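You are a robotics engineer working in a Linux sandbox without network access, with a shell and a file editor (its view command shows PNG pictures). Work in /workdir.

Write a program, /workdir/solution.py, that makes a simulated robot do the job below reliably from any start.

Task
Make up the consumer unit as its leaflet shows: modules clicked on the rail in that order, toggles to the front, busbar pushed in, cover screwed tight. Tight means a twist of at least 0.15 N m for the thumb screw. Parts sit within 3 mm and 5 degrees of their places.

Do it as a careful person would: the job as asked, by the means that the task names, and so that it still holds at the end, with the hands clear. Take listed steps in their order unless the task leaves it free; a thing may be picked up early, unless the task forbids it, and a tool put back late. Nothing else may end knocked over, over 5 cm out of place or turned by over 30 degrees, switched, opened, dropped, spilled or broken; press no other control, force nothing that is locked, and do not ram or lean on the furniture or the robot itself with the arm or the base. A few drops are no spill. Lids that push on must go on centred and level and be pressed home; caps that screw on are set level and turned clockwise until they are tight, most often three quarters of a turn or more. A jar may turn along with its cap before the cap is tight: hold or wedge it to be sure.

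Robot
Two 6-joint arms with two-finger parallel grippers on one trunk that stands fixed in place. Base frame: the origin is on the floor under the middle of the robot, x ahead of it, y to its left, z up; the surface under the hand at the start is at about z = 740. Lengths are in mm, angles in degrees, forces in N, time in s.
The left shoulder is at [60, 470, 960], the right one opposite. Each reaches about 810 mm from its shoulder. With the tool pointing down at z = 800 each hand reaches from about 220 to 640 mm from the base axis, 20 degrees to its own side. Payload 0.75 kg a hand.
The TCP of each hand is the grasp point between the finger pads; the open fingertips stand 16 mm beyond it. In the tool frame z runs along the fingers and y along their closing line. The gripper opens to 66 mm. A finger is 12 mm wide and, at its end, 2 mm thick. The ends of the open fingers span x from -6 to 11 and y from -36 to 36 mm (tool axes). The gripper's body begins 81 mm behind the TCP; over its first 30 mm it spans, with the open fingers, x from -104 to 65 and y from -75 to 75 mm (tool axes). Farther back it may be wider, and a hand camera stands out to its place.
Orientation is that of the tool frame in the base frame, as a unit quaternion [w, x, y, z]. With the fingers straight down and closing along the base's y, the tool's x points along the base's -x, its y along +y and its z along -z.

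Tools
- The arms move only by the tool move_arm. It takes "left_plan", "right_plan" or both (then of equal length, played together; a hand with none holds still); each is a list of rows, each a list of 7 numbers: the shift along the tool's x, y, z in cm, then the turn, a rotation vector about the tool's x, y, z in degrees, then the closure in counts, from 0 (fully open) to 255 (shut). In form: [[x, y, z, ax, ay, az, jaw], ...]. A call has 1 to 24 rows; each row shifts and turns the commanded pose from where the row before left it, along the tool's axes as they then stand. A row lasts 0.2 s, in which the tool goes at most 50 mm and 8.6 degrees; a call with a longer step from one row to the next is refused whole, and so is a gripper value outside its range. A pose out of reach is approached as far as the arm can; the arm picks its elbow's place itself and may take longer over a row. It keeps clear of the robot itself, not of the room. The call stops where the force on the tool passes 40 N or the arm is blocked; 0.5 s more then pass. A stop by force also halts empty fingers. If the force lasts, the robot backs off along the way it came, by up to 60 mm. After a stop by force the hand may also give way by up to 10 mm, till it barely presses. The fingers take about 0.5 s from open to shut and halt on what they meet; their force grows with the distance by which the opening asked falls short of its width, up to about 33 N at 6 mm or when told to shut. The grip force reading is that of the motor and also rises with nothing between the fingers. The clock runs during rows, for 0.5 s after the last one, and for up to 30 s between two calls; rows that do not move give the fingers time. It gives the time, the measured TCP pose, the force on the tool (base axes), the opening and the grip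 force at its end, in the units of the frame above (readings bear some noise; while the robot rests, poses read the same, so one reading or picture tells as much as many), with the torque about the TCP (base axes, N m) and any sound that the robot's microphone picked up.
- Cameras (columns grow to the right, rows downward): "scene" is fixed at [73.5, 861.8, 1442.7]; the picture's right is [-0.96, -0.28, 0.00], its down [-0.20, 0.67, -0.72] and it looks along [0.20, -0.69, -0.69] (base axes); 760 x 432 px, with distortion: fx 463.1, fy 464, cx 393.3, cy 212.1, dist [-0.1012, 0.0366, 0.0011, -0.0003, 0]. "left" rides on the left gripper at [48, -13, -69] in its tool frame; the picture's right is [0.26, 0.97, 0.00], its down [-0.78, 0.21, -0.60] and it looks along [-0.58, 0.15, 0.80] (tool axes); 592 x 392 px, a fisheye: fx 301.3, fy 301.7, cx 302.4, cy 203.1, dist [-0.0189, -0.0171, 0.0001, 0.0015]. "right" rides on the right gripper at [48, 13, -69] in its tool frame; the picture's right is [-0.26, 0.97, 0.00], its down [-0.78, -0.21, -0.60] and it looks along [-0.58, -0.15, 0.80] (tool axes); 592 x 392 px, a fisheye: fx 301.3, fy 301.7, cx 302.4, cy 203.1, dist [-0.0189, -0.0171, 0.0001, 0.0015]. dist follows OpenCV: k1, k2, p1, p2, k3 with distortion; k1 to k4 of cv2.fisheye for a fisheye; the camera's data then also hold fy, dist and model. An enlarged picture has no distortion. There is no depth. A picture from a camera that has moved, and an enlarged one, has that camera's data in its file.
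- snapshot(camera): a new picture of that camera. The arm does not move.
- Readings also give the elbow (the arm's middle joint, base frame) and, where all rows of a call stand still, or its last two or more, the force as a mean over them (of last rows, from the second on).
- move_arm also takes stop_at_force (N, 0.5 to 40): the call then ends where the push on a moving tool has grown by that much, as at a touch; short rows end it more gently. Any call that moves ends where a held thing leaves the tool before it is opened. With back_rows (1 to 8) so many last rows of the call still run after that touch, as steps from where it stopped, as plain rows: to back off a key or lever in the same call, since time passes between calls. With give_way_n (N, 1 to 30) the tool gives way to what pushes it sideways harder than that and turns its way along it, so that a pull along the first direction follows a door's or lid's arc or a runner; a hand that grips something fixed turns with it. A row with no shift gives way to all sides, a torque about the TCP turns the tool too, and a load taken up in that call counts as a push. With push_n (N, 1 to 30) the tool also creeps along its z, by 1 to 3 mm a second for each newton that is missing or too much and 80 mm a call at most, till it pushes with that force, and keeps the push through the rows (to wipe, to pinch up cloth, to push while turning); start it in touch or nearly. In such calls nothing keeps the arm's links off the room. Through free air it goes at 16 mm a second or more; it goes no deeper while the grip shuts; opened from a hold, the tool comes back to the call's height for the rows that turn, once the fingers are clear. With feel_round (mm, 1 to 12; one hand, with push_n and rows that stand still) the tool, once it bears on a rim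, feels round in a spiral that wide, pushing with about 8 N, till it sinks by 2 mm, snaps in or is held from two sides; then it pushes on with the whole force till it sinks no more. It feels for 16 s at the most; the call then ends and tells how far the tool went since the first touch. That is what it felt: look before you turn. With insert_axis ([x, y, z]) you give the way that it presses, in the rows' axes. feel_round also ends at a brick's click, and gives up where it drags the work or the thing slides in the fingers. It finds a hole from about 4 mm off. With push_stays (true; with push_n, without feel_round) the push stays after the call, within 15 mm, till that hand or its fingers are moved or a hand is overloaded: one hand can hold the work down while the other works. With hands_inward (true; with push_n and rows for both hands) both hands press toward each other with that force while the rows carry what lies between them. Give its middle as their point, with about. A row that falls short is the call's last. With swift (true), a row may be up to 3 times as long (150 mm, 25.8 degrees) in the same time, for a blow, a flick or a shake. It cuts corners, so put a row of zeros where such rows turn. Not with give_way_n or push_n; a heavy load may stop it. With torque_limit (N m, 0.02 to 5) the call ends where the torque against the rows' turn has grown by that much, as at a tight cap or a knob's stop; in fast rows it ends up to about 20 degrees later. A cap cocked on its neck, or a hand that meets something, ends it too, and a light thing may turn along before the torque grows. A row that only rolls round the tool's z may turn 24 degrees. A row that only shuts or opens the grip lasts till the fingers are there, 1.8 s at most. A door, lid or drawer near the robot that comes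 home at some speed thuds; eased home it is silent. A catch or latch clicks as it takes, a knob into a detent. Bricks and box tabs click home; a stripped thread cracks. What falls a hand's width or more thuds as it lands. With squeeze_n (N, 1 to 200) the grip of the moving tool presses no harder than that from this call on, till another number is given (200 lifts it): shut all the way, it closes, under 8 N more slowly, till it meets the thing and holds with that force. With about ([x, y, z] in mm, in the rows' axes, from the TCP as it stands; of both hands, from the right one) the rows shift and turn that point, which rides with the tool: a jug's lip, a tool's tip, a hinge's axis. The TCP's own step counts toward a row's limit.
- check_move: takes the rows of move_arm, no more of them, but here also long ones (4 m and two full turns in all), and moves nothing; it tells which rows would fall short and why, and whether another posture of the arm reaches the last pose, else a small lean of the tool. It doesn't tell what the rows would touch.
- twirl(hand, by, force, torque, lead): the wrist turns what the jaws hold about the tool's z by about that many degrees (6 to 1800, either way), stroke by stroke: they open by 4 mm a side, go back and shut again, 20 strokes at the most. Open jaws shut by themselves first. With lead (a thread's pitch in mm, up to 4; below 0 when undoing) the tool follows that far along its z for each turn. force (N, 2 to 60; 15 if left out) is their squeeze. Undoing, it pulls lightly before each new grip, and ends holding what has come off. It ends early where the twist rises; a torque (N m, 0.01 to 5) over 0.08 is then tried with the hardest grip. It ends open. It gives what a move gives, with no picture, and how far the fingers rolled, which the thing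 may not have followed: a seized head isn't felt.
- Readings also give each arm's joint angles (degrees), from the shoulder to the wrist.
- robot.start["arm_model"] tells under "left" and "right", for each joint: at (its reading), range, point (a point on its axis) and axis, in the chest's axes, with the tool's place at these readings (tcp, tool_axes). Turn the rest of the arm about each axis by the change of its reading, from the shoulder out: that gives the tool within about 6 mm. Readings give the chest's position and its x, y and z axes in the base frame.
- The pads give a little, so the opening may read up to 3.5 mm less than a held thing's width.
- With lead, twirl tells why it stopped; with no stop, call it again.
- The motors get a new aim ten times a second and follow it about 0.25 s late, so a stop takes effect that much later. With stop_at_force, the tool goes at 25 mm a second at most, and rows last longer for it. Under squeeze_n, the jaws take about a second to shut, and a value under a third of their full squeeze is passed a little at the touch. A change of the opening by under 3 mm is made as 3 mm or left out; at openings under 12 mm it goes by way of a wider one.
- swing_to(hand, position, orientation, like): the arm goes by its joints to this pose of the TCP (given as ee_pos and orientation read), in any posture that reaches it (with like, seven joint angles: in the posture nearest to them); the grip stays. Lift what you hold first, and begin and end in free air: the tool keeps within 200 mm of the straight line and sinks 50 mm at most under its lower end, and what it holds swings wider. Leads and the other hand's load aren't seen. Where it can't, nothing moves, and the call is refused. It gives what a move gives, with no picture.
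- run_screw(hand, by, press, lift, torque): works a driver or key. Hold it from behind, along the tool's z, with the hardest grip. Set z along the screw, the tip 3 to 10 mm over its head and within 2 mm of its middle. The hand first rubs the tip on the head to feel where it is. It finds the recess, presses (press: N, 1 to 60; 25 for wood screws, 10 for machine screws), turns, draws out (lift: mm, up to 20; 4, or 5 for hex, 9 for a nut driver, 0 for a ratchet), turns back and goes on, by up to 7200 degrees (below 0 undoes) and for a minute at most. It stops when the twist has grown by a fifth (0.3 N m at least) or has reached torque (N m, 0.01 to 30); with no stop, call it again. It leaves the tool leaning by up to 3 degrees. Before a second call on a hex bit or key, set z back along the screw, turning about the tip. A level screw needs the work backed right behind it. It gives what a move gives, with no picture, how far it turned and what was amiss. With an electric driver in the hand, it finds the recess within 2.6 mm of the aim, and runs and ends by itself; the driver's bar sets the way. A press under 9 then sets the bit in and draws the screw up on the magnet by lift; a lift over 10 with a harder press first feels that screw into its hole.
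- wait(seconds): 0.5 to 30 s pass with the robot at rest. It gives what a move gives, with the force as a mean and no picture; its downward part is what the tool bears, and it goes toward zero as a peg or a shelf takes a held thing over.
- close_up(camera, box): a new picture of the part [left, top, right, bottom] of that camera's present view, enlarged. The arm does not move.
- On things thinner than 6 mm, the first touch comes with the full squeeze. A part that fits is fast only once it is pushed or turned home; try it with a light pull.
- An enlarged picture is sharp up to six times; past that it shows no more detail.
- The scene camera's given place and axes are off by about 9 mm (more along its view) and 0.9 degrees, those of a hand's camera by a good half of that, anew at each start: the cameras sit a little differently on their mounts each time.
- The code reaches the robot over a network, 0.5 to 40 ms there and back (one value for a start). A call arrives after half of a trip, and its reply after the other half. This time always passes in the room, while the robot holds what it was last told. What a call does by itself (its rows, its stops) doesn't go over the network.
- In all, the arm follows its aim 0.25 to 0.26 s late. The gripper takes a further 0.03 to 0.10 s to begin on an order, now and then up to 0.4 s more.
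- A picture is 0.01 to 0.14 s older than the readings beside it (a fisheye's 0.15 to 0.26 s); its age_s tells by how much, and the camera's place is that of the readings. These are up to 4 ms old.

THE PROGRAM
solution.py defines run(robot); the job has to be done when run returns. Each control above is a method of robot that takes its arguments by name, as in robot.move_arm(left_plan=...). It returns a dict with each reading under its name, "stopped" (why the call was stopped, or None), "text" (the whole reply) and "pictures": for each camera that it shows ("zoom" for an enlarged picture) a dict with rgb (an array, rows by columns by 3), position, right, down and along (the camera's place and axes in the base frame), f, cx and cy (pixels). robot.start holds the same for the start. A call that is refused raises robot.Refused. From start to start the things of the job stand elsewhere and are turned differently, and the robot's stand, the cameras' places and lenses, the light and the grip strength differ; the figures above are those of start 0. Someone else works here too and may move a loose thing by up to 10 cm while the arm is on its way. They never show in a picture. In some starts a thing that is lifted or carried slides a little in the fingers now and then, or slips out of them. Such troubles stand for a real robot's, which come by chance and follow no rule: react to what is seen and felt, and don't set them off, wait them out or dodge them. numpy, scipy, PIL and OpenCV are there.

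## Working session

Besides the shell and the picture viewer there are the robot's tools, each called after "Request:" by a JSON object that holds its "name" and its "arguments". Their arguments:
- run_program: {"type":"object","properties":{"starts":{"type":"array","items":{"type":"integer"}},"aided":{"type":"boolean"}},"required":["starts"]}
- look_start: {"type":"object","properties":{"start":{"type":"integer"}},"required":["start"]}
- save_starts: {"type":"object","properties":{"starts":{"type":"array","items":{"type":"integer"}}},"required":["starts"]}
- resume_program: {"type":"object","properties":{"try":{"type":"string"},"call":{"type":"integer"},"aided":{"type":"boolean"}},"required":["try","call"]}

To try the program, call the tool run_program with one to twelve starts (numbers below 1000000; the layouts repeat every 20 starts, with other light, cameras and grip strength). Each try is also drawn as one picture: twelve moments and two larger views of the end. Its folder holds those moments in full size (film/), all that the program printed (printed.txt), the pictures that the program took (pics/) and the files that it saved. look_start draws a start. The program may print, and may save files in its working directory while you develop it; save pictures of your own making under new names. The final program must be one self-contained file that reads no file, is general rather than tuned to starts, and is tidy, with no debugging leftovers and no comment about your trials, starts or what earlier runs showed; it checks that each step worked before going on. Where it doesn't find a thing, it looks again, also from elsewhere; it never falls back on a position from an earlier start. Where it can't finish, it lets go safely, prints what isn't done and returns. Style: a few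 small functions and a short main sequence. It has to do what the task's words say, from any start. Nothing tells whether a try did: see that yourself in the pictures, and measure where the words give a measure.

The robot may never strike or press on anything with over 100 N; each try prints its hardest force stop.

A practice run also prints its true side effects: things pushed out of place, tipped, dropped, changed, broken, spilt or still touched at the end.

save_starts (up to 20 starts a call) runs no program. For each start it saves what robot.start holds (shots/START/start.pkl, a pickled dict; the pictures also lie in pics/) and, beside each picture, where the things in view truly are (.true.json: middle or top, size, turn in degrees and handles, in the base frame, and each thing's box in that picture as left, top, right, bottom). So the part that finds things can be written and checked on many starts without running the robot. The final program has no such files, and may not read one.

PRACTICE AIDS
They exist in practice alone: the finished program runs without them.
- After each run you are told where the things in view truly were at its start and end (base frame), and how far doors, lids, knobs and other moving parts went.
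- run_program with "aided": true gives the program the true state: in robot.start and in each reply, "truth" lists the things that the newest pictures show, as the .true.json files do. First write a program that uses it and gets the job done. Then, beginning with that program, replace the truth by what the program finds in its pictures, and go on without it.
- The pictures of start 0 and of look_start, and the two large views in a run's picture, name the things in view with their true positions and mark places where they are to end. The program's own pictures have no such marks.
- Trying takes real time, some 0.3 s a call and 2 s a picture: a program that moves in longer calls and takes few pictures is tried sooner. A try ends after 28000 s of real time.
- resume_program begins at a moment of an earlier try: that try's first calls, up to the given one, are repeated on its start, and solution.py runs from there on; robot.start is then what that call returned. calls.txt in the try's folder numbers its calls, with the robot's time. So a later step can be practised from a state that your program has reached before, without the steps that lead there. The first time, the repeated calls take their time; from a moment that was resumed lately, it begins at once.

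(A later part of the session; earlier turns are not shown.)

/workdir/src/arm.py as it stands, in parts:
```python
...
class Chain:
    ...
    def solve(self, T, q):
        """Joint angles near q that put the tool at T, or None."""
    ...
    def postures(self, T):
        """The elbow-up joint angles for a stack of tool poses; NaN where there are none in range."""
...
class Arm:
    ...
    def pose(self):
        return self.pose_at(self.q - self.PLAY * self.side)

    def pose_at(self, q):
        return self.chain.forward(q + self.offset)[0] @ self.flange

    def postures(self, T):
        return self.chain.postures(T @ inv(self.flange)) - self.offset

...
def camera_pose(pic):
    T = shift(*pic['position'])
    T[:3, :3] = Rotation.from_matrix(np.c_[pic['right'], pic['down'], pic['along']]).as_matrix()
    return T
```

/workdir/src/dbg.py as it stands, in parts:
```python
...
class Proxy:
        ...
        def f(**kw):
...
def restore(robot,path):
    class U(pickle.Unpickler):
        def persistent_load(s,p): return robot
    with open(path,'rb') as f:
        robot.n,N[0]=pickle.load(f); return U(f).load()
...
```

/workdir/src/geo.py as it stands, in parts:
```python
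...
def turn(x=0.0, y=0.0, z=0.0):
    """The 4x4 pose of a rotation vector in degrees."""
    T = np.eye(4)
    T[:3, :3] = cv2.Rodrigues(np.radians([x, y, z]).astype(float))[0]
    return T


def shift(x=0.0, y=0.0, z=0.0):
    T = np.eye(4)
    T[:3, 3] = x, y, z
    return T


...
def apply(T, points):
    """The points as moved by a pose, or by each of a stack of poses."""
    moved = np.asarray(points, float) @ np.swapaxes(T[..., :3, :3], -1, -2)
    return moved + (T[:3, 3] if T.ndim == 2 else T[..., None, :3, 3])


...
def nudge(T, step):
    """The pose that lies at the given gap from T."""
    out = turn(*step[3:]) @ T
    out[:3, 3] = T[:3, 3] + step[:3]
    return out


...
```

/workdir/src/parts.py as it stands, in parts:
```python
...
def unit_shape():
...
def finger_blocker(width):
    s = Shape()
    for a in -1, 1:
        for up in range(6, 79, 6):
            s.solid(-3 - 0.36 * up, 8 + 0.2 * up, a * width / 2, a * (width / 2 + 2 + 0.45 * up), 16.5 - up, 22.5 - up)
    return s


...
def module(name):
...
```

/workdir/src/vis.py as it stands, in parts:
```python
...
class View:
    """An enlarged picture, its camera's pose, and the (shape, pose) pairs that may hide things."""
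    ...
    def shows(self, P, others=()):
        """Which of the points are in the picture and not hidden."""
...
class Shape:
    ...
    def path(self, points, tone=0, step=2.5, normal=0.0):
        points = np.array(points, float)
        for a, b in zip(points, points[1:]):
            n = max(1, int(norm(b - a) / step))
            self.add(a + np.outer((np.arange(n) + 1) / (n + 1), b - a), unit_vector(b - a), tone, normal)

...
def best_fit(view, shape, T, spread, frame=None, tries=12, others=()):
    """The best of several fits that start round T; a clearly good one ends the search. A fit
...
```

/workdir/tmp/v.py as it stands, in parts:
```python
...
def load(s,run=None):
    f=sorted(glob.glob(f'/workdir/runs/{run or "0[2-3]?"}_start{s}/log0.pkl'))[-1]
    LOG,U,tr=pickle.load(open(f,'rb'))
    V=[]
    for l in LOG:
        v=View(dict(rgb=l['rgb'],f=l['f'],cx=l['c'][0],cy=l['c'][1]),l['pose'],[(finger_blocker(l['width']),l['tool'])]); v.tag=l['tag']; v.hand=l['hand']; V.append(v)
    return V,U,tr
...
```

```bash
cd /workdir/runs; awk '/STEP 3 /,0' 038_start35/dev.log | grep -vE "found (unit|cover|screw|busbar|blank)" | sed 's/popsnap//g' | cut -c1-170 | head -120
```

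```text
STEP 3 click the blue module on
TAKE blue left [410.02  60.75 747.89  -0.     0.   -89.37] tool z [-0. -0. -1.] (44.8, 62, 0, True) t 217.6
  refind blue 0.83 [-7.36 -7.58  0.88 -0.44 -0.03 -1.17] 17
  settled [-0.43  1.05 -0.87  0.07  0.17 -0.05]
  held blue 0.73 [ 0.87  1.19  0.72 -0.67 -0.07 -0.04] w 44.2 18
  grip vs plan [-0.71  0.41  1.34  0.67 -0.32 -0.04]
  held blue 0.64 [-0.03 -0.06 -0.15 -0.01  0.11 -0.01] w 44.2 19
  refind unit 0.90 [-0.63 -0.24 -0.77 -0.11  0.22  0.08] 20
 off [ 6.61 -1.36 91.42  0.38 -0.37  0.08]
  held blue 0.59 [ 0.02 -0.14  0.05  0.15  0.05 -0.05] w 44.2 21
  refind unit 0.85 [ 0.11  0.39  0.15  0.05 -0.02  0.08] 22
 off [ 4.42  0.7  26.77  0.03  0.01 -0.07]
  held blue 0.71 [-0.06  0.13 -0.1  -0.16 -0.18  0.09] w 44.2 23
  refind unit 0.84 [ 0.97  0.25  0.7  -0.01 -0.19 -0.09] 24
 off [-0.81  2.64 12.08 -0.03 -0.17 -0.17]
 bear 3 [-1.5  2.2  2. ] [-0.62  2.26  4.6  -0.28 -0.01 -0.06] [-0.9, -2.1, 20.2]  253.6
 bear 3 [-1.5  -1.85  2.  ] [-0.71  1.38  4.24  0.29 -0.02  0.04] [12.0, -6.3, 0.0]  255.3
 bear 3 [-1.5  -3.35  2.  ] [-0.78 -1.53  2.44  0.29  0.    0.06] [10.3, -5.0, 0.0]  257.1
 bear 3 [-1.5   5.15  2.  ] [-0.83 -0.83 -0.19 -0.65  0.1   0.13] [-14.6, -1.5, 2.6]  259.0
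 press 8 [-0.27 -0.29 -0.8  -0.44  0.03  0.22] [3.3, -5.3, 18.2] snap
CHECKPOINT 4 call 126
STEP 4 click the yellow module on
TAKE yellow right [401.48 -44.86 747.89  -0.     0.   -90.69] tool z [-0. -0. -1.] (44.8, 62, 0.0, False) t 264.0
  refind yellow 0.47 [ 7.43  9.33  0.27 -0.43  0.65 -0.76] 25
TROUBLE the yellow part is not where it was 276.7
found yellow 0.72 0.73 [269.5  174.86 747.89  -0.     0.   -89.96]
found green 0.8 0.83 [267.2   54.47 747.89   0.     0.   -90.64]
found green 0.72 0.80 [402.78 102.35 747.89  -0.     0.   -90.62]
found yellow 0.8 0.84 [411.89 -34.21 747.89   0.    -0.   -89.86]
TAKE yellow right [411.89 -34.21 747.89   0.    -0.   -89.86] tool z [ 0.  0. -1.] (44.8, 62, 0, True) t 410.9
  refind yellow 0.80 [-0.97  0.34  2.77  0.22  0.15  0.13] 26
  settled [ 0.27 -0.65 -0.61 -0.02  0.08 -0.02]
  held yellow 0.83 [ 0.14 -0.04 -0.55  0.09  0.45 -0.1 ] w 44.2 27
  grip vs plan [ 1.    0.05 -1.44 -0.09  0.38 -0.1 ]
 put down [340.   17.    0.7   0.   -0.  -90. ] 10.48107035299057
 bear 3 [0 0 0] [ 0.95 -1.1   1.61 -0.36 -0.23 -0.03] [-10.9, -17.2, 9.2]  468.5
TAKE yellow left [343.72  17.63 747.89  -0.     0.   179.53] tool z [-0. -0. -1.] (44.8, 62, 0, True) t 472.9
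  refind yellow 0.82 [-7.28 -6.8   0.96 -0.28  0.42 -0.87] 28
  settled [ 0.25  0.19 -0.37  0.06 -0.03  0.15]
  held yellow 0.77 [1.8  0.31 6.31 0.01 1.59 0.05] w 44.2 29
  grip vs plan [-0.28  0.33  8.15 -0.01  1.73  0.05]
  held yellow 0.62 [ 0.15  0.04  0.21 -0.03  0.39 -0.02] w 44.2 30
  refind unit 0.89 [-0.33  0.14  0.46 -0.03  0.03 -0.02] 31
 off [ 5.74 -1.59 87.78 -0.24 -1.13 -0.27]
  held yellow 0.73 [-0.13  0.01  0.57  0.08 -0.24  0.06] w 44.2 32
  refind unit 0.86 [ 1.    0.33  0.36 -0.08 -0.15  0.13] 33
 off [ 4.3   0.89 26.39  0.04  0.17  0.33]
  held yellow 0.66 [ 0.07 -0.04 -0.09  0.05  0.13  0.06] w 44.2 34
  refind unit 0.85 [ 0.12 -0.24  0.34  0.09 -0.01 -0.06] 35
 off [-0.6   2.42 13.37  0.23 -0.49  0.06]
 bear 3 [-1.5  2.2  2. ] [-0.34  3.27  4.47  0.1  -0.2   0.1 ] [-5.8, 1.3, 18.0]  515.3
 bear 3 [-1.5  -2.07  2.  ] [-0.71  2.75  3.8   0.85 -0.35  0.11] [11.8, -5.8, 1.7]  517.0
 bear 3 [-1.5  -3.57  2.  ] [-0.9  -0.86  2.68  0.55 -0.21  0.12] [4.8, -2.3, -2.2]  518.8
 bear 3 [-1.5   4.93  2.  ] [-0.4   0.03 -0.41 -0.49 -0.17 -0.1 ] [-13.6, 0.8, 5.4]  520.8
 press 8 [ 0.06  0.37 -0.93 -0.3  -0.09  0.14] [1.9, -4.9, 15.3] snap
CHECKPOINT 5 call 225
STEP 5 click the blue module on
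TROUBLE no blue part was found 525.7
found green 0.8 0.83 [403.03 102.33 747.89  -0.    -0.   -90.64]
found green 0.8 0.81 [266.86  52.59 747.89  -0.     0.   -90.57]
found yellow 0.8 0.81 [268.   174.46 747.89  -0.     0.   -90.51]
found blue 0.8 0.80 [266.21   2.34 747.89   0.    -0.   -91.11]
TAKE blue left [266.21   2.34 747.89   0.    -0.   -91.11] tool z [ 0.  0. -1.] (44.8, 62, 0, True) t 553.2
  refind blue 0.74 [0.51 2.71 0.5  0.03 0.3  0.61] 36
  settled [ 0.05  0.17 -1.24  0.05  0.16  0.16]
TROUBLE the left arm was stopped: stopped in row 5 (left hand): the held thing left the tool; the commanded pose is now the measured one 593.8
found yellow 0.72 0.79 [268.47 174.4  747.89  -0.     0.   -90.38]
found blue 0.72 0.74 [266.5    2.61 747.89  -0.     0.   -90.26]
found green 0.72 0.74 [267.39  53.49 747.89  -0.     0.   -90.44]
found green 0.8 0.87 [410.26 110.84 747.89   0.    -0.   -89.45]
TAKE blue left [266.5    2.61 747.89  -0.     0.   -90.26] tool z [-0. -0. -1.] (44.8, 62, 0, True) t 625.6
  refind blue 0.74 [-0.33  1.28  1.22  0.18  0.3   0.13] 37
  settled [-0.22  0.24 -0.21  0.13 -0.17 -0.11]
TROUBLE the left arm was stopped: stopped in row 8 (left hand): the held thing left the tool; the commanded pose is now the measured one 677.8
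found green 0.8 0.81 [402.47 102.12 747.89  -0.     0.   -90.88]
found green 0.72 0.73 [267.26  54.36 747.89  -0.     0.   -90.22]
TROUBLE no blue part was found 809.8
found green 0.8 0.82 [403.25 102.97 747.89   0.    -0.   -90.47]
found green 0.72 0.79 [267.06  54.96 747.89  -0.     0.   -90.38]
found yellow 0.72 0.76 [268.36 174.51 747.89  -0.     0.   -90.76]
TROUBLE no blue part was found 967.5
found yellow 0.8 0.83 [268.97 173.94 747.89  -0.     0.   -90.35]
found green 0.72 0.79 [403.18 102.78 747.89  -0.     0.   -90.82]
TROUBLE no blue part was found 1135.9
found green 0.8 0.80 [403.51 103.01 747.89  -0.     0.   -90.79]
found yellow 0.72 0.79 [268.74 174.65 747.89  -0.     0.   -90.69]
TROUBLE no blue part was found 1298.5
FAILED click the blue module on
```

```bash
cd /workdir/runs; for s in 20 24 25 28 36 37 39 47 49 53; do echo "== $s"; grep -E "TROUBLE|STEP" 038_start$s/dev.log | grep -B1 TROUBLE | grep -v "^--" | cut -c1-140 | awk '/STEP 1[0-9]/{exit} {print}'; done
```

```text
== 20
STEP 6 click the green module on
TROUBLE the left arm was stopped: stopped in row 6 (left hand): the held thing left the tool; the commanded pose is now the measured one 536
== 24
== 25
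== 28
STEP 5 click the blue module on
TROUBLE the left arm was stopped: stopped in row 8 (left hand): the held thing left the tool; the commanded pose is now the measured one 372
== 36
== 37
== 39
== 47
STEP 3 click the blue module on
TROUBLE the right arm was stopped: stopped in row 7 (right hand): the held thing left the tool; the commanded pose is now the measured one 3
== 49
STEP 8 click the green module on
TROUBLE no green part was found 688.3
== 53
STEP 3 click the blue module on
TROUBLE the left arm was stopped: stopped in row 6 (left hand): the held thing left the tool; the commanded pose is now the measured one 307
```

```bash
cd /workdir/runs; head -16 038_start35/dev.log | cut -c1-170; grep -H offsets 038_start*/dev.log | cut -c1-190;  tail -1 038_start35/truth.log | python3 -c "
import sys,json
n,k,t=json.loads(sys.stdin.read())
for x in t: print(x['name'],x['centre'],x.get('yaw'),x.get('tilt'),x.get('foot_top_z'))"; ls 038_start35 038_start35/film | head -50
```

```text
spot 240 0.34 [335.84 196.71 746.14  -0.65   0.78  -1.83] 1
spot 120 0.38 [354.91 164.49 745.11   0.43  -2.62  -1.41] 2
spot 380 0.91 [300.15 379.77 750.07   3.38   0.49 -90.11] 3
cal left [ 33. -20. 124.  -1.  71. 109.] score 0.90 [ 6.59 -2.99  0.78  2.71 -0.57 -0.56] 4
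cal left [ -6.   8. 109.  21.  88.  51.] score 0.91 [-1.36  1.15 -1.22  0.75  0.67 -0.29] 5
cal left [ 28.  22.  86.  -4. 107.  12.] score 0.94 [-0.06 -2.28  0.76  0.02  0.34  0.24] 6
cal left [ -9. -22. 127.  14.  86. -21.] score 0.87 [-0.44 -1.03 -0.51  0.16  0.19 -0.04] 7
cal left [ 40.  -8. 120. -18.  84. -38.] score 0.94 [-1.22 -0.1  -0.06  0.11  0.24  0.07] 8
offsets [ 0.   -0.28  0.14  2.94 -1.04 -0.56] flange [ 0.93  0.43  0.59 -0.08 -0.06  0.  ] worst 1.3 unit [300.52 354.16 747.88   0.     0.   -90.47]
STEP 0 find the parts
cal right [ 41.  22.  81.  64.  52. 108.] score 0.86 [-10.28  -4.54 -18.    -1.6   -0.92   2.37] 15
cal right [66. 31. 63. 26. 54. 31.] score 0.92 [ 4.21 -0.45  0.97 -0.21  0.53  0.42] 16
cal right [ 34.  44.  58.  59.  86. -25.] score 0.90 [-0.36  4.9   2.72 -0.29  0.54  0.32] 17
cal right [ 48.   5. 102.  48.  55. -36.] score 0.91 [-0.36 -3.08 -6.6  -0.62  0.16  0.35] 18
cal right [ 69.  15.  83.   4.  50. -36.] score 0.91 [ 2.73 -0.86 -0.06 -0.26  0.09  0.23] 19
offsets [-0.63 -0.3   0.24  1.97 -0.81 -0.12] flange [ 1.5   0.29 -1.78  0.14 -0.2  -0.  ] worst 3.0 unit [302.82 357.94 747.89   0.     0.   -89.77]
038_start20/dev.log:offsets [-0.    0.15 -0.02  0.43 -0.36 -4.17] flange [ 1.23 -0.54  0.65 -0.02 -0.09  0.02] worst 1.2 unit [303.97 161.93 746.8    0.     0.   -91.08]
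038_start20/dev.log:offsets [ 0.2   0.19 -0.32 -1.2   0.93  3.12] flange [ 0.42  0.15 -0.47  0.05 -0.09  0.01] worst 1.5 unit [303.94 162.24 746.81   0.     0.   -91.15]
038_start24/dev.log:offsets [-0.    0.41 -0.18 -3.55 -0.58 -3.3 ] flange [ 0.51 -0.34  0.26 -0.21 -0.1   0.01] worst 0.9 unit [306.41 179.98 748.13   0.     0.   -87.57]
038_start24/dev.log:offsets [-0.09  1.06 -1.52 -1.61  2.32 -2.67] flange [-0.64  0.01  0.54  0.35 -0.03 -0.01] worst 2.6 unit [302.48 174.6  748.08   0.     0.   -88.42]
038_start25/dev.log:offsets [-0.   -0.27  0.25 -0.42 -0.13  0.28] flange [ 1.25 -0.09  0.34 -0.07 -0.08 -0.  ] worst 1.0 unit [346.75 166.48 748.48   0.     0.   -89.02]
038_start25/dev.log:offsets [ 0.31  0.39 -0.19 -1.89  1.64  0.09] flange [ 1.16  0.96 -0.44  0.14  0.05  0.  ] worst 1.7 unit [345.51 165.16 748.45   0.     0.   -89.31]
038_start28/dev.log:offsets [-0.    0.07 -0.19 -0.56 -0.33 -0.21] flange [ 0.43 -0.36  0.02 -0.11 -0.14  0.  ] worst 1.0 unit [348.35 296.5  749.07   0.     0.   -90.19]
038_start28/dev.log:offsets [-0.33 -0.09  0.33  0.89 -0.48 -2.95] flange [-0.   -0.05 -0.27  0.14 -0.34 -0.01] worst 1.7 unit [348.34 296.29 749.06   0.     0.   -90.15]
038_start32/dev.log:offsets [-0.   -0.28  0.08  2.   -0.61  2.57] flange [ 1.35 -0.12  0.34 -0.15  0.06 -0.01] worst 1.1 unit [338.25 238.72 748.79   0.     0.   -90.98]
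038_start32/dev.log:offsets [-0.72 -2.07  2.03  2.67 -1.69  2.96] flange [ 1.75  0.93 -0.08 -0.02 -0.19  0.01] worst 3.6 unit [338.71 239.35 748.8    0.     0.   -90.87]
038_start32/dev.log:offsets [-0.    0.45 -0.83  3.09 -1.38  2.18] flange [ 0.47  0.43  0.02  0.01 -0.19  0.01] worst 1.7 unit [334.67 254.87 745.2    0.     0.   -89.5 ]
038_start35/dev.log:offsets [ 0.   -0.28  0.14  2.94 -1.04 -0.56] flange [ 0.93  0.43  0.59 -0.08 -0.06  0.  ] worst 1.3 unit [300.52 354.16 747.88   0.     0.   -90.47]
038_start35/dev.log:offsets [-0.63 -0.3   0.24  1.97 -0.81 -0.12] flange [ 1.5   0.29 -1.78  0.14 -0.2  -0.  ] worst 3.0 unit [302.82 357.94 747.89   0.     0.   -89.77]
038_start36/dev.log:offsets [-0.    0.17  0.25 -1.92  0.1  -2.88] flange [ 0.88 -0.69  0.56 -0.05 -0.15  0.01] worst 1.4 unit [291.9  119.68 746.72   0.     0.   -88.42]
038_start36/dev.log:offsets [ 0.06  0.68 -1.16  0.25  0.74 -4.6 ] flange [ 0.71 -0.37 -0.32  0.14  0.06 -0.02] worst 1.3 unit [291.07 119.22 746.72   0.     0.   -88.69]
038_start37/dev.log:offsets [ 0.01 -0.1  -0.61  0.04 -1.06  4.52] flange [ 0.9   0.12  0.38 -0.09 -0.08 -0.02] worst 1.6 unit [366.71 233.41 750.68   0.     0.   -89.34]
038_start37/dev.log:offsets [ 0.07  0.37 -0.76 -0.38 -1.84 -1.02] flange [ 1.12  0.44 -0.85  0.24 -0.06 -0.  ] worst 1.6 unit [366.65 233.98 750.65   0.     0.   -89.5 ]
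038_start39/dev.log:offsets [-0.    0.07 -0.37 -1.53  2.13  3.36] flange [ 0.01  0.34  0.2  -0.19 -0.11 -0.01] worst 0.9 unit [288.6  333.6  749.03   0.     0.   -89.45]
038_start39/dev.log:offsets [ 1.19  0.49 -0.46 -2.49  0.2  -1.65] flange [-0.1   0.43  0.28  0.12 -0.2  -0.01] worst 1.2 unit [288.37 332.45 749.02   0.     0.   -89.42]
038_start47/dev.log:offsets [-0.    0.18 -0.4  -3.53 -0.67  0.79] flange [ 0.23  0.18  0.24 -0.22 -0.13 -0.  ] worst 0.8 unit [359.84 161.06 749.56   0.     0.   -87.7 ]
038_start47/dev.log:offsets [-0.41  0.44 -0.47  1.73 -2.45 -0.63] flange [ 0.29  0.54 -0.6   0.26  0.07 -0.  ] worst 2.7 unit [358.17 159.08 749.52   0.     0.   -88.02]
038_start49/dev.log:offsets [-0.   -0.08 -0.06  2.81 -0.42  1.78] flange [ 1.13 -0.    0.16 -0.07 -0.11 -0.01] worst 0.9 unit [395.68 260.3  748.37   0.     0.   -92.95]
038_start49/dev.log:offsets [-0.31 -0.4   0.77  0.53 -1.04 -0.93] flange [ 1.71  0.08 -2.01  0.1  -0.2  -0.  ] worst 2.8 unit [398.8  264.23 748.37   0.     0.   -92.27]
038_start53/dev.log:offsets [-0.01 -0.16 -0.03 -1.18 -0.92  1.94] flange [ 0.53  0.69  0.14  0.01 -0.1  -0.01] worst 1.3 unit [308.33 272.21 749.21   0.     0.   -91.2 ]
038_start53/dev.log:offsets [ 0.89  0.23 -0.41 -1.46 -1.99  0.07] flange [ 0.06  1.01 -0.38  0.1  -0.2   0.  ] worst 1.2 unit [307.67 271.5  749.19   0.     0.   -91.44]
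consumer unit [300.0, 361.0, 779.0] -90.0 0 [749.0, 809.0]
comb busbar [450.0, 391.0, 756.0] -90.0 0 [749.0, 763.0]
unit cover [308.0, 645.0, 778.0] -90.0 0 [749.0, 806.0]
red main switch [314.0, 442.0, 799.0] -89.0 0 [763.0, 836.0]
black trip switch [315.0, 406.0, 799.0] -89.0 0 [763.0, 836.0]
blue breaker [315.0, 379.0, 799.0] -89.0 0 [763.0, 836.0]
yellow breaker [315.0, 361.0, 799.0] -89.0 0 [763.0, 836.0]
blue breaker [275.0, 27.0, 786.0] -90.0 35 [751.0, 821.0]
green breaker [407.0, 111.0, 785.0] -90.0 0 [749.0, 821.0]
yellow breaker [271.0, 180.0, 785.0] -90.0 0 [749.0, 821.0]
green breaker [272.0, 61.0, 785.0] -90.0 2 [749.0, 822.0]
blank module [407.0, 11.0, 781.0] -90.0 0 [749.0, 812.0]
thumb screw [445.0, 286.0, 765.0] -90.0 0 [751.0, 779.0]
thumb screw [446.0, 233.0, 765.0] -90.0 0 [751.0, 779.0]
consumer unit kit board [330.0, 360.0, 751.0] -90.0 0 [740.0, 763.0]
consumer unit leaflet [625.0, 239.0, 873.0] -86.0 0 [740.0, 1005.0]
038_start35:
calls.log
calls.txt
ck_1.pkl
ck_2.pkl
ck_3.pkl
ck_4.pkl
ck_5.pkl
dev.log
film
film.png
leaf.jpg
log0.pkl
log4.pkl
log99.pkl
ov
pics
printed.txt
solution.py
truth.log

038_start35/film:
00_0s.png
01_35s.png
02_62s.png
03_135s.png
04_194s.png
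05_271s.png
06_359s.png
07_551s.png
08_790s.png
09_1060s.png
10_1178s.png
11_1333s.png
```

```bash
cat /workdir/src/exp.py; cat /workdir/tmp/t5.py; cat /workdir/tmp/smoke.py | head -60
```

```text
from dbg import *
from job import *
ORDER=[n for n,x in MODULES]
def new(robot): return Bench(robot,[cover(),*map(module,ORDER),busbar(),screw(),screw()])
def refresh(b):
    for t in b.loose:
        n=busbar() if t.name=='busbar' else cover() if t.name=='cover' else screw() if t.name=='screw' else module(t.name)
        t.__dict__.update({k:v for k,v in n.__dict__.items() if k not in('pose','lost')})
    b.__dict__.setdefault('shunned',[]); b.__dict__.setdefault('rail',-.8); b.__dict__.setdefault('screws',{})
    return b
def work(robot,ck=None,last=99,leaf=False,cap=1900):
    """runs the job from the start or from a checkpoint file (named by the steps done)"""
    robot=Proxy(robot); robot.cap=robot.start['t']+cap; first=int(ck.split('_')[-1][:-4]) if ck else 0
    b=refresh(restore(robot,'/workdir/runs/'+ck)) if ck else new(robot)
    try:
        if not ck: b.use(b.left)
        if leaf:
            L=b.left; L.go(down(apply(b.unit.pose,[50,110,290]),0,30)); cv2.imwrite('leaf.jpg',L.picture([140,0,470,260]).rgb[::-1,::-1,::-1])
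        for i,(what,*step) in list(enumerate(plan_of_work()))[first:last]:
            log('STEP',i,what); attempt(b,*step); checkpoint(robot,str(i+1),b)
            if KEPT: pickle.dump((KEPT,b.unit.pose,robot.start.get('truth')),open(f'log{i}.pkl','wb')); KEPT.clear()
        log('DONE',b.working.reply['t'],'cpu',time.process_time())
    except Trouble as e:
        print('NOT DONE',what,e); log('FAILED',what)
    except Cap:
        print('CAP',what); log('CAP',what); return
    finally:
        if KEPT: pickle.dump((KEPT,b.unit.pose,robot.start.get('truth')),open('log99.pkl','wb'))
    if last==99: clear_away(b)
# re-survey on the views kept at a failure: run:start:first_view
from w1 import *
from exp import *
from b3 import ck
import glob
for nm in sys.argv[1:]:
    run,s,a,*f=nm.split(':'); a=int(a)
    V,U,tr=views(run,s,f'log{f[0] if f else 99}.pkl'); V=[v for v in V if v.tag[0]=='s'][a:a+8]
    n=max(int(f.split('_')[-1][:-4]) for f in glob.glob(f'/workdir/runs/{run}_start{s}/ck_*.pkl'))
    n=int(f[0]) if f else n
    class R: pass
    r=R(); b=refresh(restore(r,f'/workdir/runs/{run}_start{s}/ck_{n}.pkl'))
    for t in b.unit,*b.loose: t.lost=True
    log('==',nm); t=time.time()
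    b.search([g for g in ([v for v in V if v.hand==h] for h in('left','right')) if g],False)
    print(nm,'ck',n,'missing',[t.name for t in b.missing()],'%.0fs'%(time.time()-t),[(t.name,pv(t.pose).round()) for t in b.loose if not t.lost and abs(t.pose[2,:3]).max()<.99],flush=True)
    pickle.dump(b,open(f'b_{run}_{s}_{a}.pkl','wb'))
"""runs the whole job on a kinematic fake robot, with perception mocked: catches python errors"""
from d4 import *
import job,bench as BB
class Fake:
    class Refused(Exception): pass
    def __init__(s,start,rng): s.start=start; s.t=0; s.rng=rng; s.st={}; s.seat=None
    def attach(s,b):
        s.b=b
        for a in b.arms: s.st[a.hand]=dict(cmd=a.chain.tool.copy(),q=a.chain.home.copy(),w=66.,a=a)
    def reply(s,heard=None):
        r={'t':s.t,'stopped':None,'heard':heard}
        for h,st in s.st.items():
            T=st['cmd']; q=st['a'].chain.solve(T,st['q']); assert q is not None; st['q']=q
            x,y,z,w=Rotation.from_matrix(T[:3,:3]).as_quat()
            r.update({h+'_ee_pos':T[:3,3].tolist(),h+'_orientation':[w,x,y,z],h+'_joint angles':np.insert(q,2,0).tolist(),h+'_grip_width':st['w'],h+'_grip_force':0,h+'_wrist_force':[0,0,0],h+'_ft_torque':[0,0,s.rng.choice([.03,.3],p=[.5,.5])]})
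        return r
    def move_arm(s,left_plan=None,right_plan=None,push_n=None,insert_axis=None,**kw):
        h='left' if left_plan else 'right'; rows=left_plan or right_plan; st=s.st[h]; assert 1<=len(rows)<=24
        for r in rows:
            assert norm(r[:3])<=5 and (norm(r[3:6])<=8.6 or (norm(r[:5])==0 and abs(r[5])<=24)),r
            st['cmd']=st['cmd']@shift(*np.array(r[:3])*10)@turn(*r[3:6]); st['q']=st['a'].chain.solve(st['cmd'],st['q'])
            st['w']=s.span if r[6]==255 else float(np.interp(r[6],[0,90,170,255],[65.9,42.9,21.9,0]))
        s.t+=.2*len(rows)+.5
        if s.rng.random()<.003: r=s.reply(); r['stopped']='fake'; return r
        return s.reply('snap' if s.rng.random()<.05 else None)
    def close_up(s,camera,box):
        assert 0<=box[0]<box[2]<=592 and 0<=box[1]<box[3]<=392,box
        st=s.st[camera]; T=st['cmd']@st['a'].read_mount
        return {'pictures':{'zoom':dict(rgb=np.zeros((8,8,3),np.uint8),position=T[:3,3],right=T[:3,0],down=T[:3,1],along=T[:3,2],f=1,cx=1,cy=1)}}
for nm in sys.argv[1:]:
    b,tr,C=setup(nm,24); rng=np.random.default_rng(1); F=Fake(b.left.robot.start,rng); F.attach(b)
    for a in b.arms: a.robot=F; a.reply=F.reply(); a.band=lambda q:(np.zeros(6),np.zeros(6)); a.strain=lambda q,f:np.zeros(6)
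    b.calibrated=list(b.arms); b.working=b.left
    def track(view,thing,T,*a):
        if rng.random()<.02: return T,.3
        if thing.name=='screw' and any(thing is t for t in b.screws.values()): return T@shift(z=-3),.9
        return T@shift(*rng.normal(size=2)*.3),.9
    BB.track=track; dbg.show=lambda *a:0
    def survey(s):
        for t in s.unit,*s.loose: t.lost=False
    Bench.survey=survey
    if not hasattr(job,'take0'): job.take0=job.take; job.init0=Seat.__init__
    def take(b,a,th,g): F.span=g.span; job.take0(b,a,th,g)
    job.take=take
    def init(s,*a): job.init0(s,*a); F.seat=s
    Seat.__init__=init
    t=time.time()
    for what,*step in plan_of_work()[1:]:
        log('STEP',what)
        try: attempt(b,*step)
        except Trouble as e: print('FAILED',what,e); break
    clear_away(b); print(nm,'sim',F.t,'real',time.time()-t)
```

```bash
cat > /workdir/tmp/c1.py <<'E'
import sys,json,re,pickle,glob; sys.path.insert(0,'/workdir/src')
from job import *
import dbg
from exp import restore
class R: pass
OUT={}
for s in map(int,sys.argv[1:]):
    d=f'/workdir/runs/038_start{s}/'
    b=restore(R(),d+'ck_1.pkl'); K,U,tr=pickle.load(open(d+'log0.pkl','rb'))
    files=sorted(glob.glob(d+'pics/*_zoom.json'),key=lambda f:int(f.split('/')[-1].split('_')[0]))[:60]
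    ims=[cv2.imread(f[:-4]+'png')[:,:,::-1] for f in files]
    seen={'left':[],'right':[]}; surv=[]
    for k in K:
        i=min(range(len(ims)),key=lambda i:np.abs(ims[i].astype(int)-k['rgb']).mean() if ims[i].shape==k['rgb'].shape else 1e9)
        j=json.load(open(files[i])); arm=b.left if k['hand']=='left' else b.right
        Tr=camera_pose(j)@inv(arm.read_mount); q=arm.chain.solve(Tr,arm.chain.postures(Tr)) if np.isfinite(arm.chain.postures(Tr)[0]) else None
        if q is None: continue
        if k['tag']=='s': surv.append((k,q))
        if k['tag']!='cal': continue
        tool=arm.pose_at(q); v=View(dict(rgb=k['rgb'],f=k['f'],cx=k['c'][0],cy=k['c'][1]),tool@arm.mount,[(finger_blocker(k['width']),tool)])
        T,sc=best_fit(v,unit_shape(),U,(12,12,8,2,2,3),tries=30)
        if sc>.78: seen[k['hand']].append((q,inv(tool)@T))
    OUT[s]=(b,seen,tr,surv)
    print(s,{h:len(v) for h,v in seen.items()},flush=True)
pickle.dump({s:([(a.chain,a.mount,a.offset,a.flange) for a in b.arms],b.unit.pose,seen,tr,surv) for s,(b,seen,tr,surv) in OUT.items()},open(f'/workdir/tmp/cal_{sys.argv[1]}.pkl','wb'))
E
cd /workdir/tmp/a; nproc; python3 ../c1.py 20 24 25 28 32 35 & python3 ../c1.py 36 37 39 47 49 53; wait
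```

```text
2
20 {'left': 5, 'right': 5}
36 {'left': 5, 'right': 5}
37 {'left': 5, 'right': 5}
24 {'left': 5, 'right': 5}
39 {'left': 5, 'right': 5}
25 {'left': 5, 'right': 5}
47 {'left': 5, 'right': 5}
28 {'left': 5, 'right': 5}
49 {'left': 5, 'right': 5}
53 {'left': 5, 'right': 5}
32 {'left': 5, 'right': 10}
35 {'left': 5, 'right': 5}
```

```bash
cat > /workdir/tmp/c2.py <<'E'
import sys,json,re,pickle,glob; sys.path.insert(0,'/workdir/src')
from job import *
import dbg
D={**pickle.load(open('/workdir/tmp/cal_20.pkl','rb')),**pickle.load(open('/workdir/tmp/cal_36.pkl','rb'))}
class A(Arm):
    def __init__(s,c): s.chain,s.mount,s.offset,s.flange=c
def solve(arms,T,wr):
    spread=np.r_[np.tile([1.5,1,1,2.5,2.5,4,.7,.7,.7,.25,.25,.25],2),50,50,8,10]
    def misses(x):
        for arm,own in zip(arms,x[:24].reshape(2,12)): arm.offset,arm.flange=own[:6],nudge(np.eye(4),own[6:])
        level=nudge(T,np.r_[x[24:27],0,0,x[27]])
        return level,np.array([gap(level,arm.pose_at(q)@S)/w for arm,w in zip(arms,(1,wr)) for q,S in arm.seen])/[.7,.7,.7,.2,.2,.2]
    x=least_squares(lambda x:np.r_[misses(x)[1].ravel(),x/spread],np.zeros(28)).x
    return misses(x)
def agree(arms,surv,tr):
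    """per arm: mean error of modules and busbar against truth, in the survey views"""
    out=[]
    for a,h in zip(arms,('left','right')):
        e=[]
        for k,q in surv:
            if k['hand']!=h: continue
            tool=a.pose_at(q); v=View(dict(rgb=k['rgb'],f=k['f'],cx=k['c'][0],cy=k['c'][1]),tool@a.mount,[(finger_blocker(k['width']),tool)])
            for t in tr:
                if 'breaker' in t['name'] and t['tilt']<3:
                    T=shift(*t['centre'][:2],749)@turn(z=t['yaw']); m=module('blue')
                    if v.shows(apply(T,m.corners)).mean()>.9 and norm(v.pose[:2,3]-T[:2,3])<150:
                        G,sc=best_fit(v,m.shape,T,(6,6,3,.5,.5,1),tries=10)
                        if sc>.72: e.append(gap(T,G)[:3])
        out.append(np.median(e,0) if e else np.full(3,np.nan))
    return np.array(out)
for s,(cs,U,seen,tr,surv) in D.items():
    arms=[A(c) for c in cs]
    for a,h in zip(arms,('left','right')): a.seen=seen[h]
    u=[t for t in tr if t['name']=='consumer unit'][0]; TU=shift(*u['centre'][:2],749)@turn(z=u['yaw'])
    o=agree(arms,surv,tr); print(s,'old unit',gap(TU,U)[[0,1,2,5]],'L',o[0],'R-L',o[1]-o[0])
    t=time.time() if 0 else 0
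    L,m=solve(arms,U,1.5); o=agree(arms,surv,tr)
    print('   new unit',gap(TU,L)[[0,1,2,5]],'L',o[0],'R-L',o[1]-o[0],'worst %.1f %.1f'%(np.abs(m[:5]).max(),np.abs(m[5:]).max()),arms[0].offset,arms[1].offset,flush=True)
E
cd /workdir/tmp/a; time python3 ../c2.py
```

```text
20 old unit [ 1.8   0.1  -2.19  0.26] L [nan nan nan] R-L [nan nan nan]
   new unit [ 1.18 -1.04 -1.1  -0.28] L [nan nan nan] R-L [nan nan nan] worst 1.2 0.9 [-0.05  0.11 -0.19  0.46 -0.19 -4.33] [ 0.18 -0.11 -0.06 -1.21  0.87  3.23]
24 old unit [ 8.19  7.95 -0.92  0.6 ] L [nan nan nan] R-L [nan nan nan]
   new unit [-0.36 -1.13 -0.33 -0.96] L [-3.79 -1.62 -1.66] R-L [ 1.41 -0.71 -0.01] worst 1.4 1.2 [ 1.75  0.47 -0.39 -3.52 -0.45 -2.9 ] [ 0.13  0.39 -0.6  -1.67  2.19 -2.11]
25 old unit [ 0.27  0.17 -0.55  0.01] L [nan nan nan] R-L [nan nan nan]
   new unit [-2.85 -1.96 -0.69 -0.45] L [nan nan nan] R-L [nan nan nan] worst 1.3 1.1 [ 0.5  -0.25  0.23 -0.45 -0.12  0.34] [ 0.36  0.13  0.13 -1.91  1.64  0.25]
28 old unit [4.32 2.85 0.06 0.05] L [ 3.01  1.41 -2.02] R-L [-1.14  1.07 -0.34]
   new unit [ 3.59  1.33  0.33 -0.21] L [ 2.98  1.28 -1.79] R-L [-0.4  1.2 -0.4] worst 1.6 1.3 [ 0.02  0.09 -0.31 -0.58 -0.24 -0.23] [-0.35 -0.13  0.31  0.83 -0.45 -2.84]
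32 old unit [-1.29 -3.92 -3.8  -1.13] L [nan nan nan] R-L [nan nan nan]
   new unit [ 4.42  1.92 -0.69 -0.15] L [nan nan nan] R-L [nan nan nan] worst 1.7 1.6 [-1.37 -0.26  0.11  1.91 -0.61  2.08] [-1.03 -0.57  0.26  3.14 -1.37  1.9 ]
35 old unit [ 0.68 -6.57 -1.11 -0.3 ] L [-4.13 -6.81 -0.22] R-L [ 7.32  6.41 -0.26]
   new unit [ 4.02  1.62 -1.19  0.67] L [ 6.8   0.81 -1.03] R-L [-2.32  1.37 -0.64] worst 1.2 1.1 [-1.69 -0.25  0.13  2.87 -1.03 -1.01] [-0.66  0.1  -0.35  1.97 -0.66 -0.28]
36 old unit [ 1.19  3.05 -2.28  0.54] L [nan nan nan] R-L [nan nan nan]
   new unit [-0.52  1.34 -0.79  0.03] L [nan nan nan] R-L [nan nan nan] worst 1.3 1.0 [ 0.36  0.07  0.17 -1.92  0.29 -2.96] [ 0.19  0.18 -0.7   0.14  0.74 -4.19]
37 old unit [ 5.12 -1.54  1.65  0.6 ] L [nan nan nan] R-L [nan nan nan]
   new unit [ 6.85 -0.21  1.01  0.55] L [nan nan nan] R-L [nan nan nan] worst 2.5 1.2 [-0.03 -0.04 -0.6   0.02 -1.08  4.4 ] [-0.01  0.29 -0.61 -0.35 -1.81 -1.13]
39 old unit [-3.31  4.24  0.02  0.56] L [-1.89  3.16 -1.28] R-L [ 0.33 -0.39 -1.72]
   new unit [-3.97  1.87  0.2   0.51] L [-4.23  1.5  -1.16] R-L [ 2.69  0.61 -1.55] worst 0.7 1.0 [ 0.33  0.06 -0.34 -1.51  2.08  3.67] [ 1.14  0.38 -0.34 -2.48  0.25 -1.63]
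47 old unit [10.11  9.38  0.52  0.52] L [nan nan nan] R-L [nan nan nan]
   new unit [ 6.55  4.13 -0.56 -0.24] L [nan nan nan] R-L [nan nan nan] worst 0.8 1.0 [ 0.76  0.2  -0.32 -3.54 -0.79  0.98] [-0.23  0.01  0.09  1.5  -2.42 -0.19]
49 old unit [-2.47 -7.19 -0.63 -1.18] L [-5.52 -7.15 -2.18] R-L [6.54 4.57 1.93]
   new unit [ 2.51  1.41 -1.16  0.05] L [ 3.53  0.24 -3.42] R-L [-0.5  -0.12  1.77] worst 1.4 0.8 [-1.48 -0.05 -0.03  2.84 -0.42  1.35] [-0.24  0.07  0.07  0.55 -0.99 -0.97]
53 old unit [4.97 2.91 0.19 0.56] L [ 6.45  2.76 -2.03] R-L [ 0.75 -0.03  1.4 ]
   new unit [ 3.62  1.52 -0.42  0.46] L [ 2.94  0.46 -2.44] R-L [3.31 1.28 1.42] worst 1.2 0.8 [ 0.37 -0.18  0.12 -1.1  -1.03  1.95] [ 0.87  0.03 -0.06 -1.38 -2.05  0.04]
real	1m3.690s
user	1m0.636s
sys	0m0.201s
```

```bash
cd /workdir; ls; wc -l src/*
```

```text
build.py
dev
old
pics
runs
shots
solution.py
src
start0
stub.py
tmp
      0 src/__pycache__
    273 src/arm.py
    208 src/bench.py
     63 src/calib.py
     74 src/dbg.py
    187 src/detect.py
     29 src/exp.py
     80 src/geo.py
      5 src/head.txt
    447 src/job.py
    198 src/parts.py
    104 src/plan.py
    190 src/vis.py
   1858 total
```

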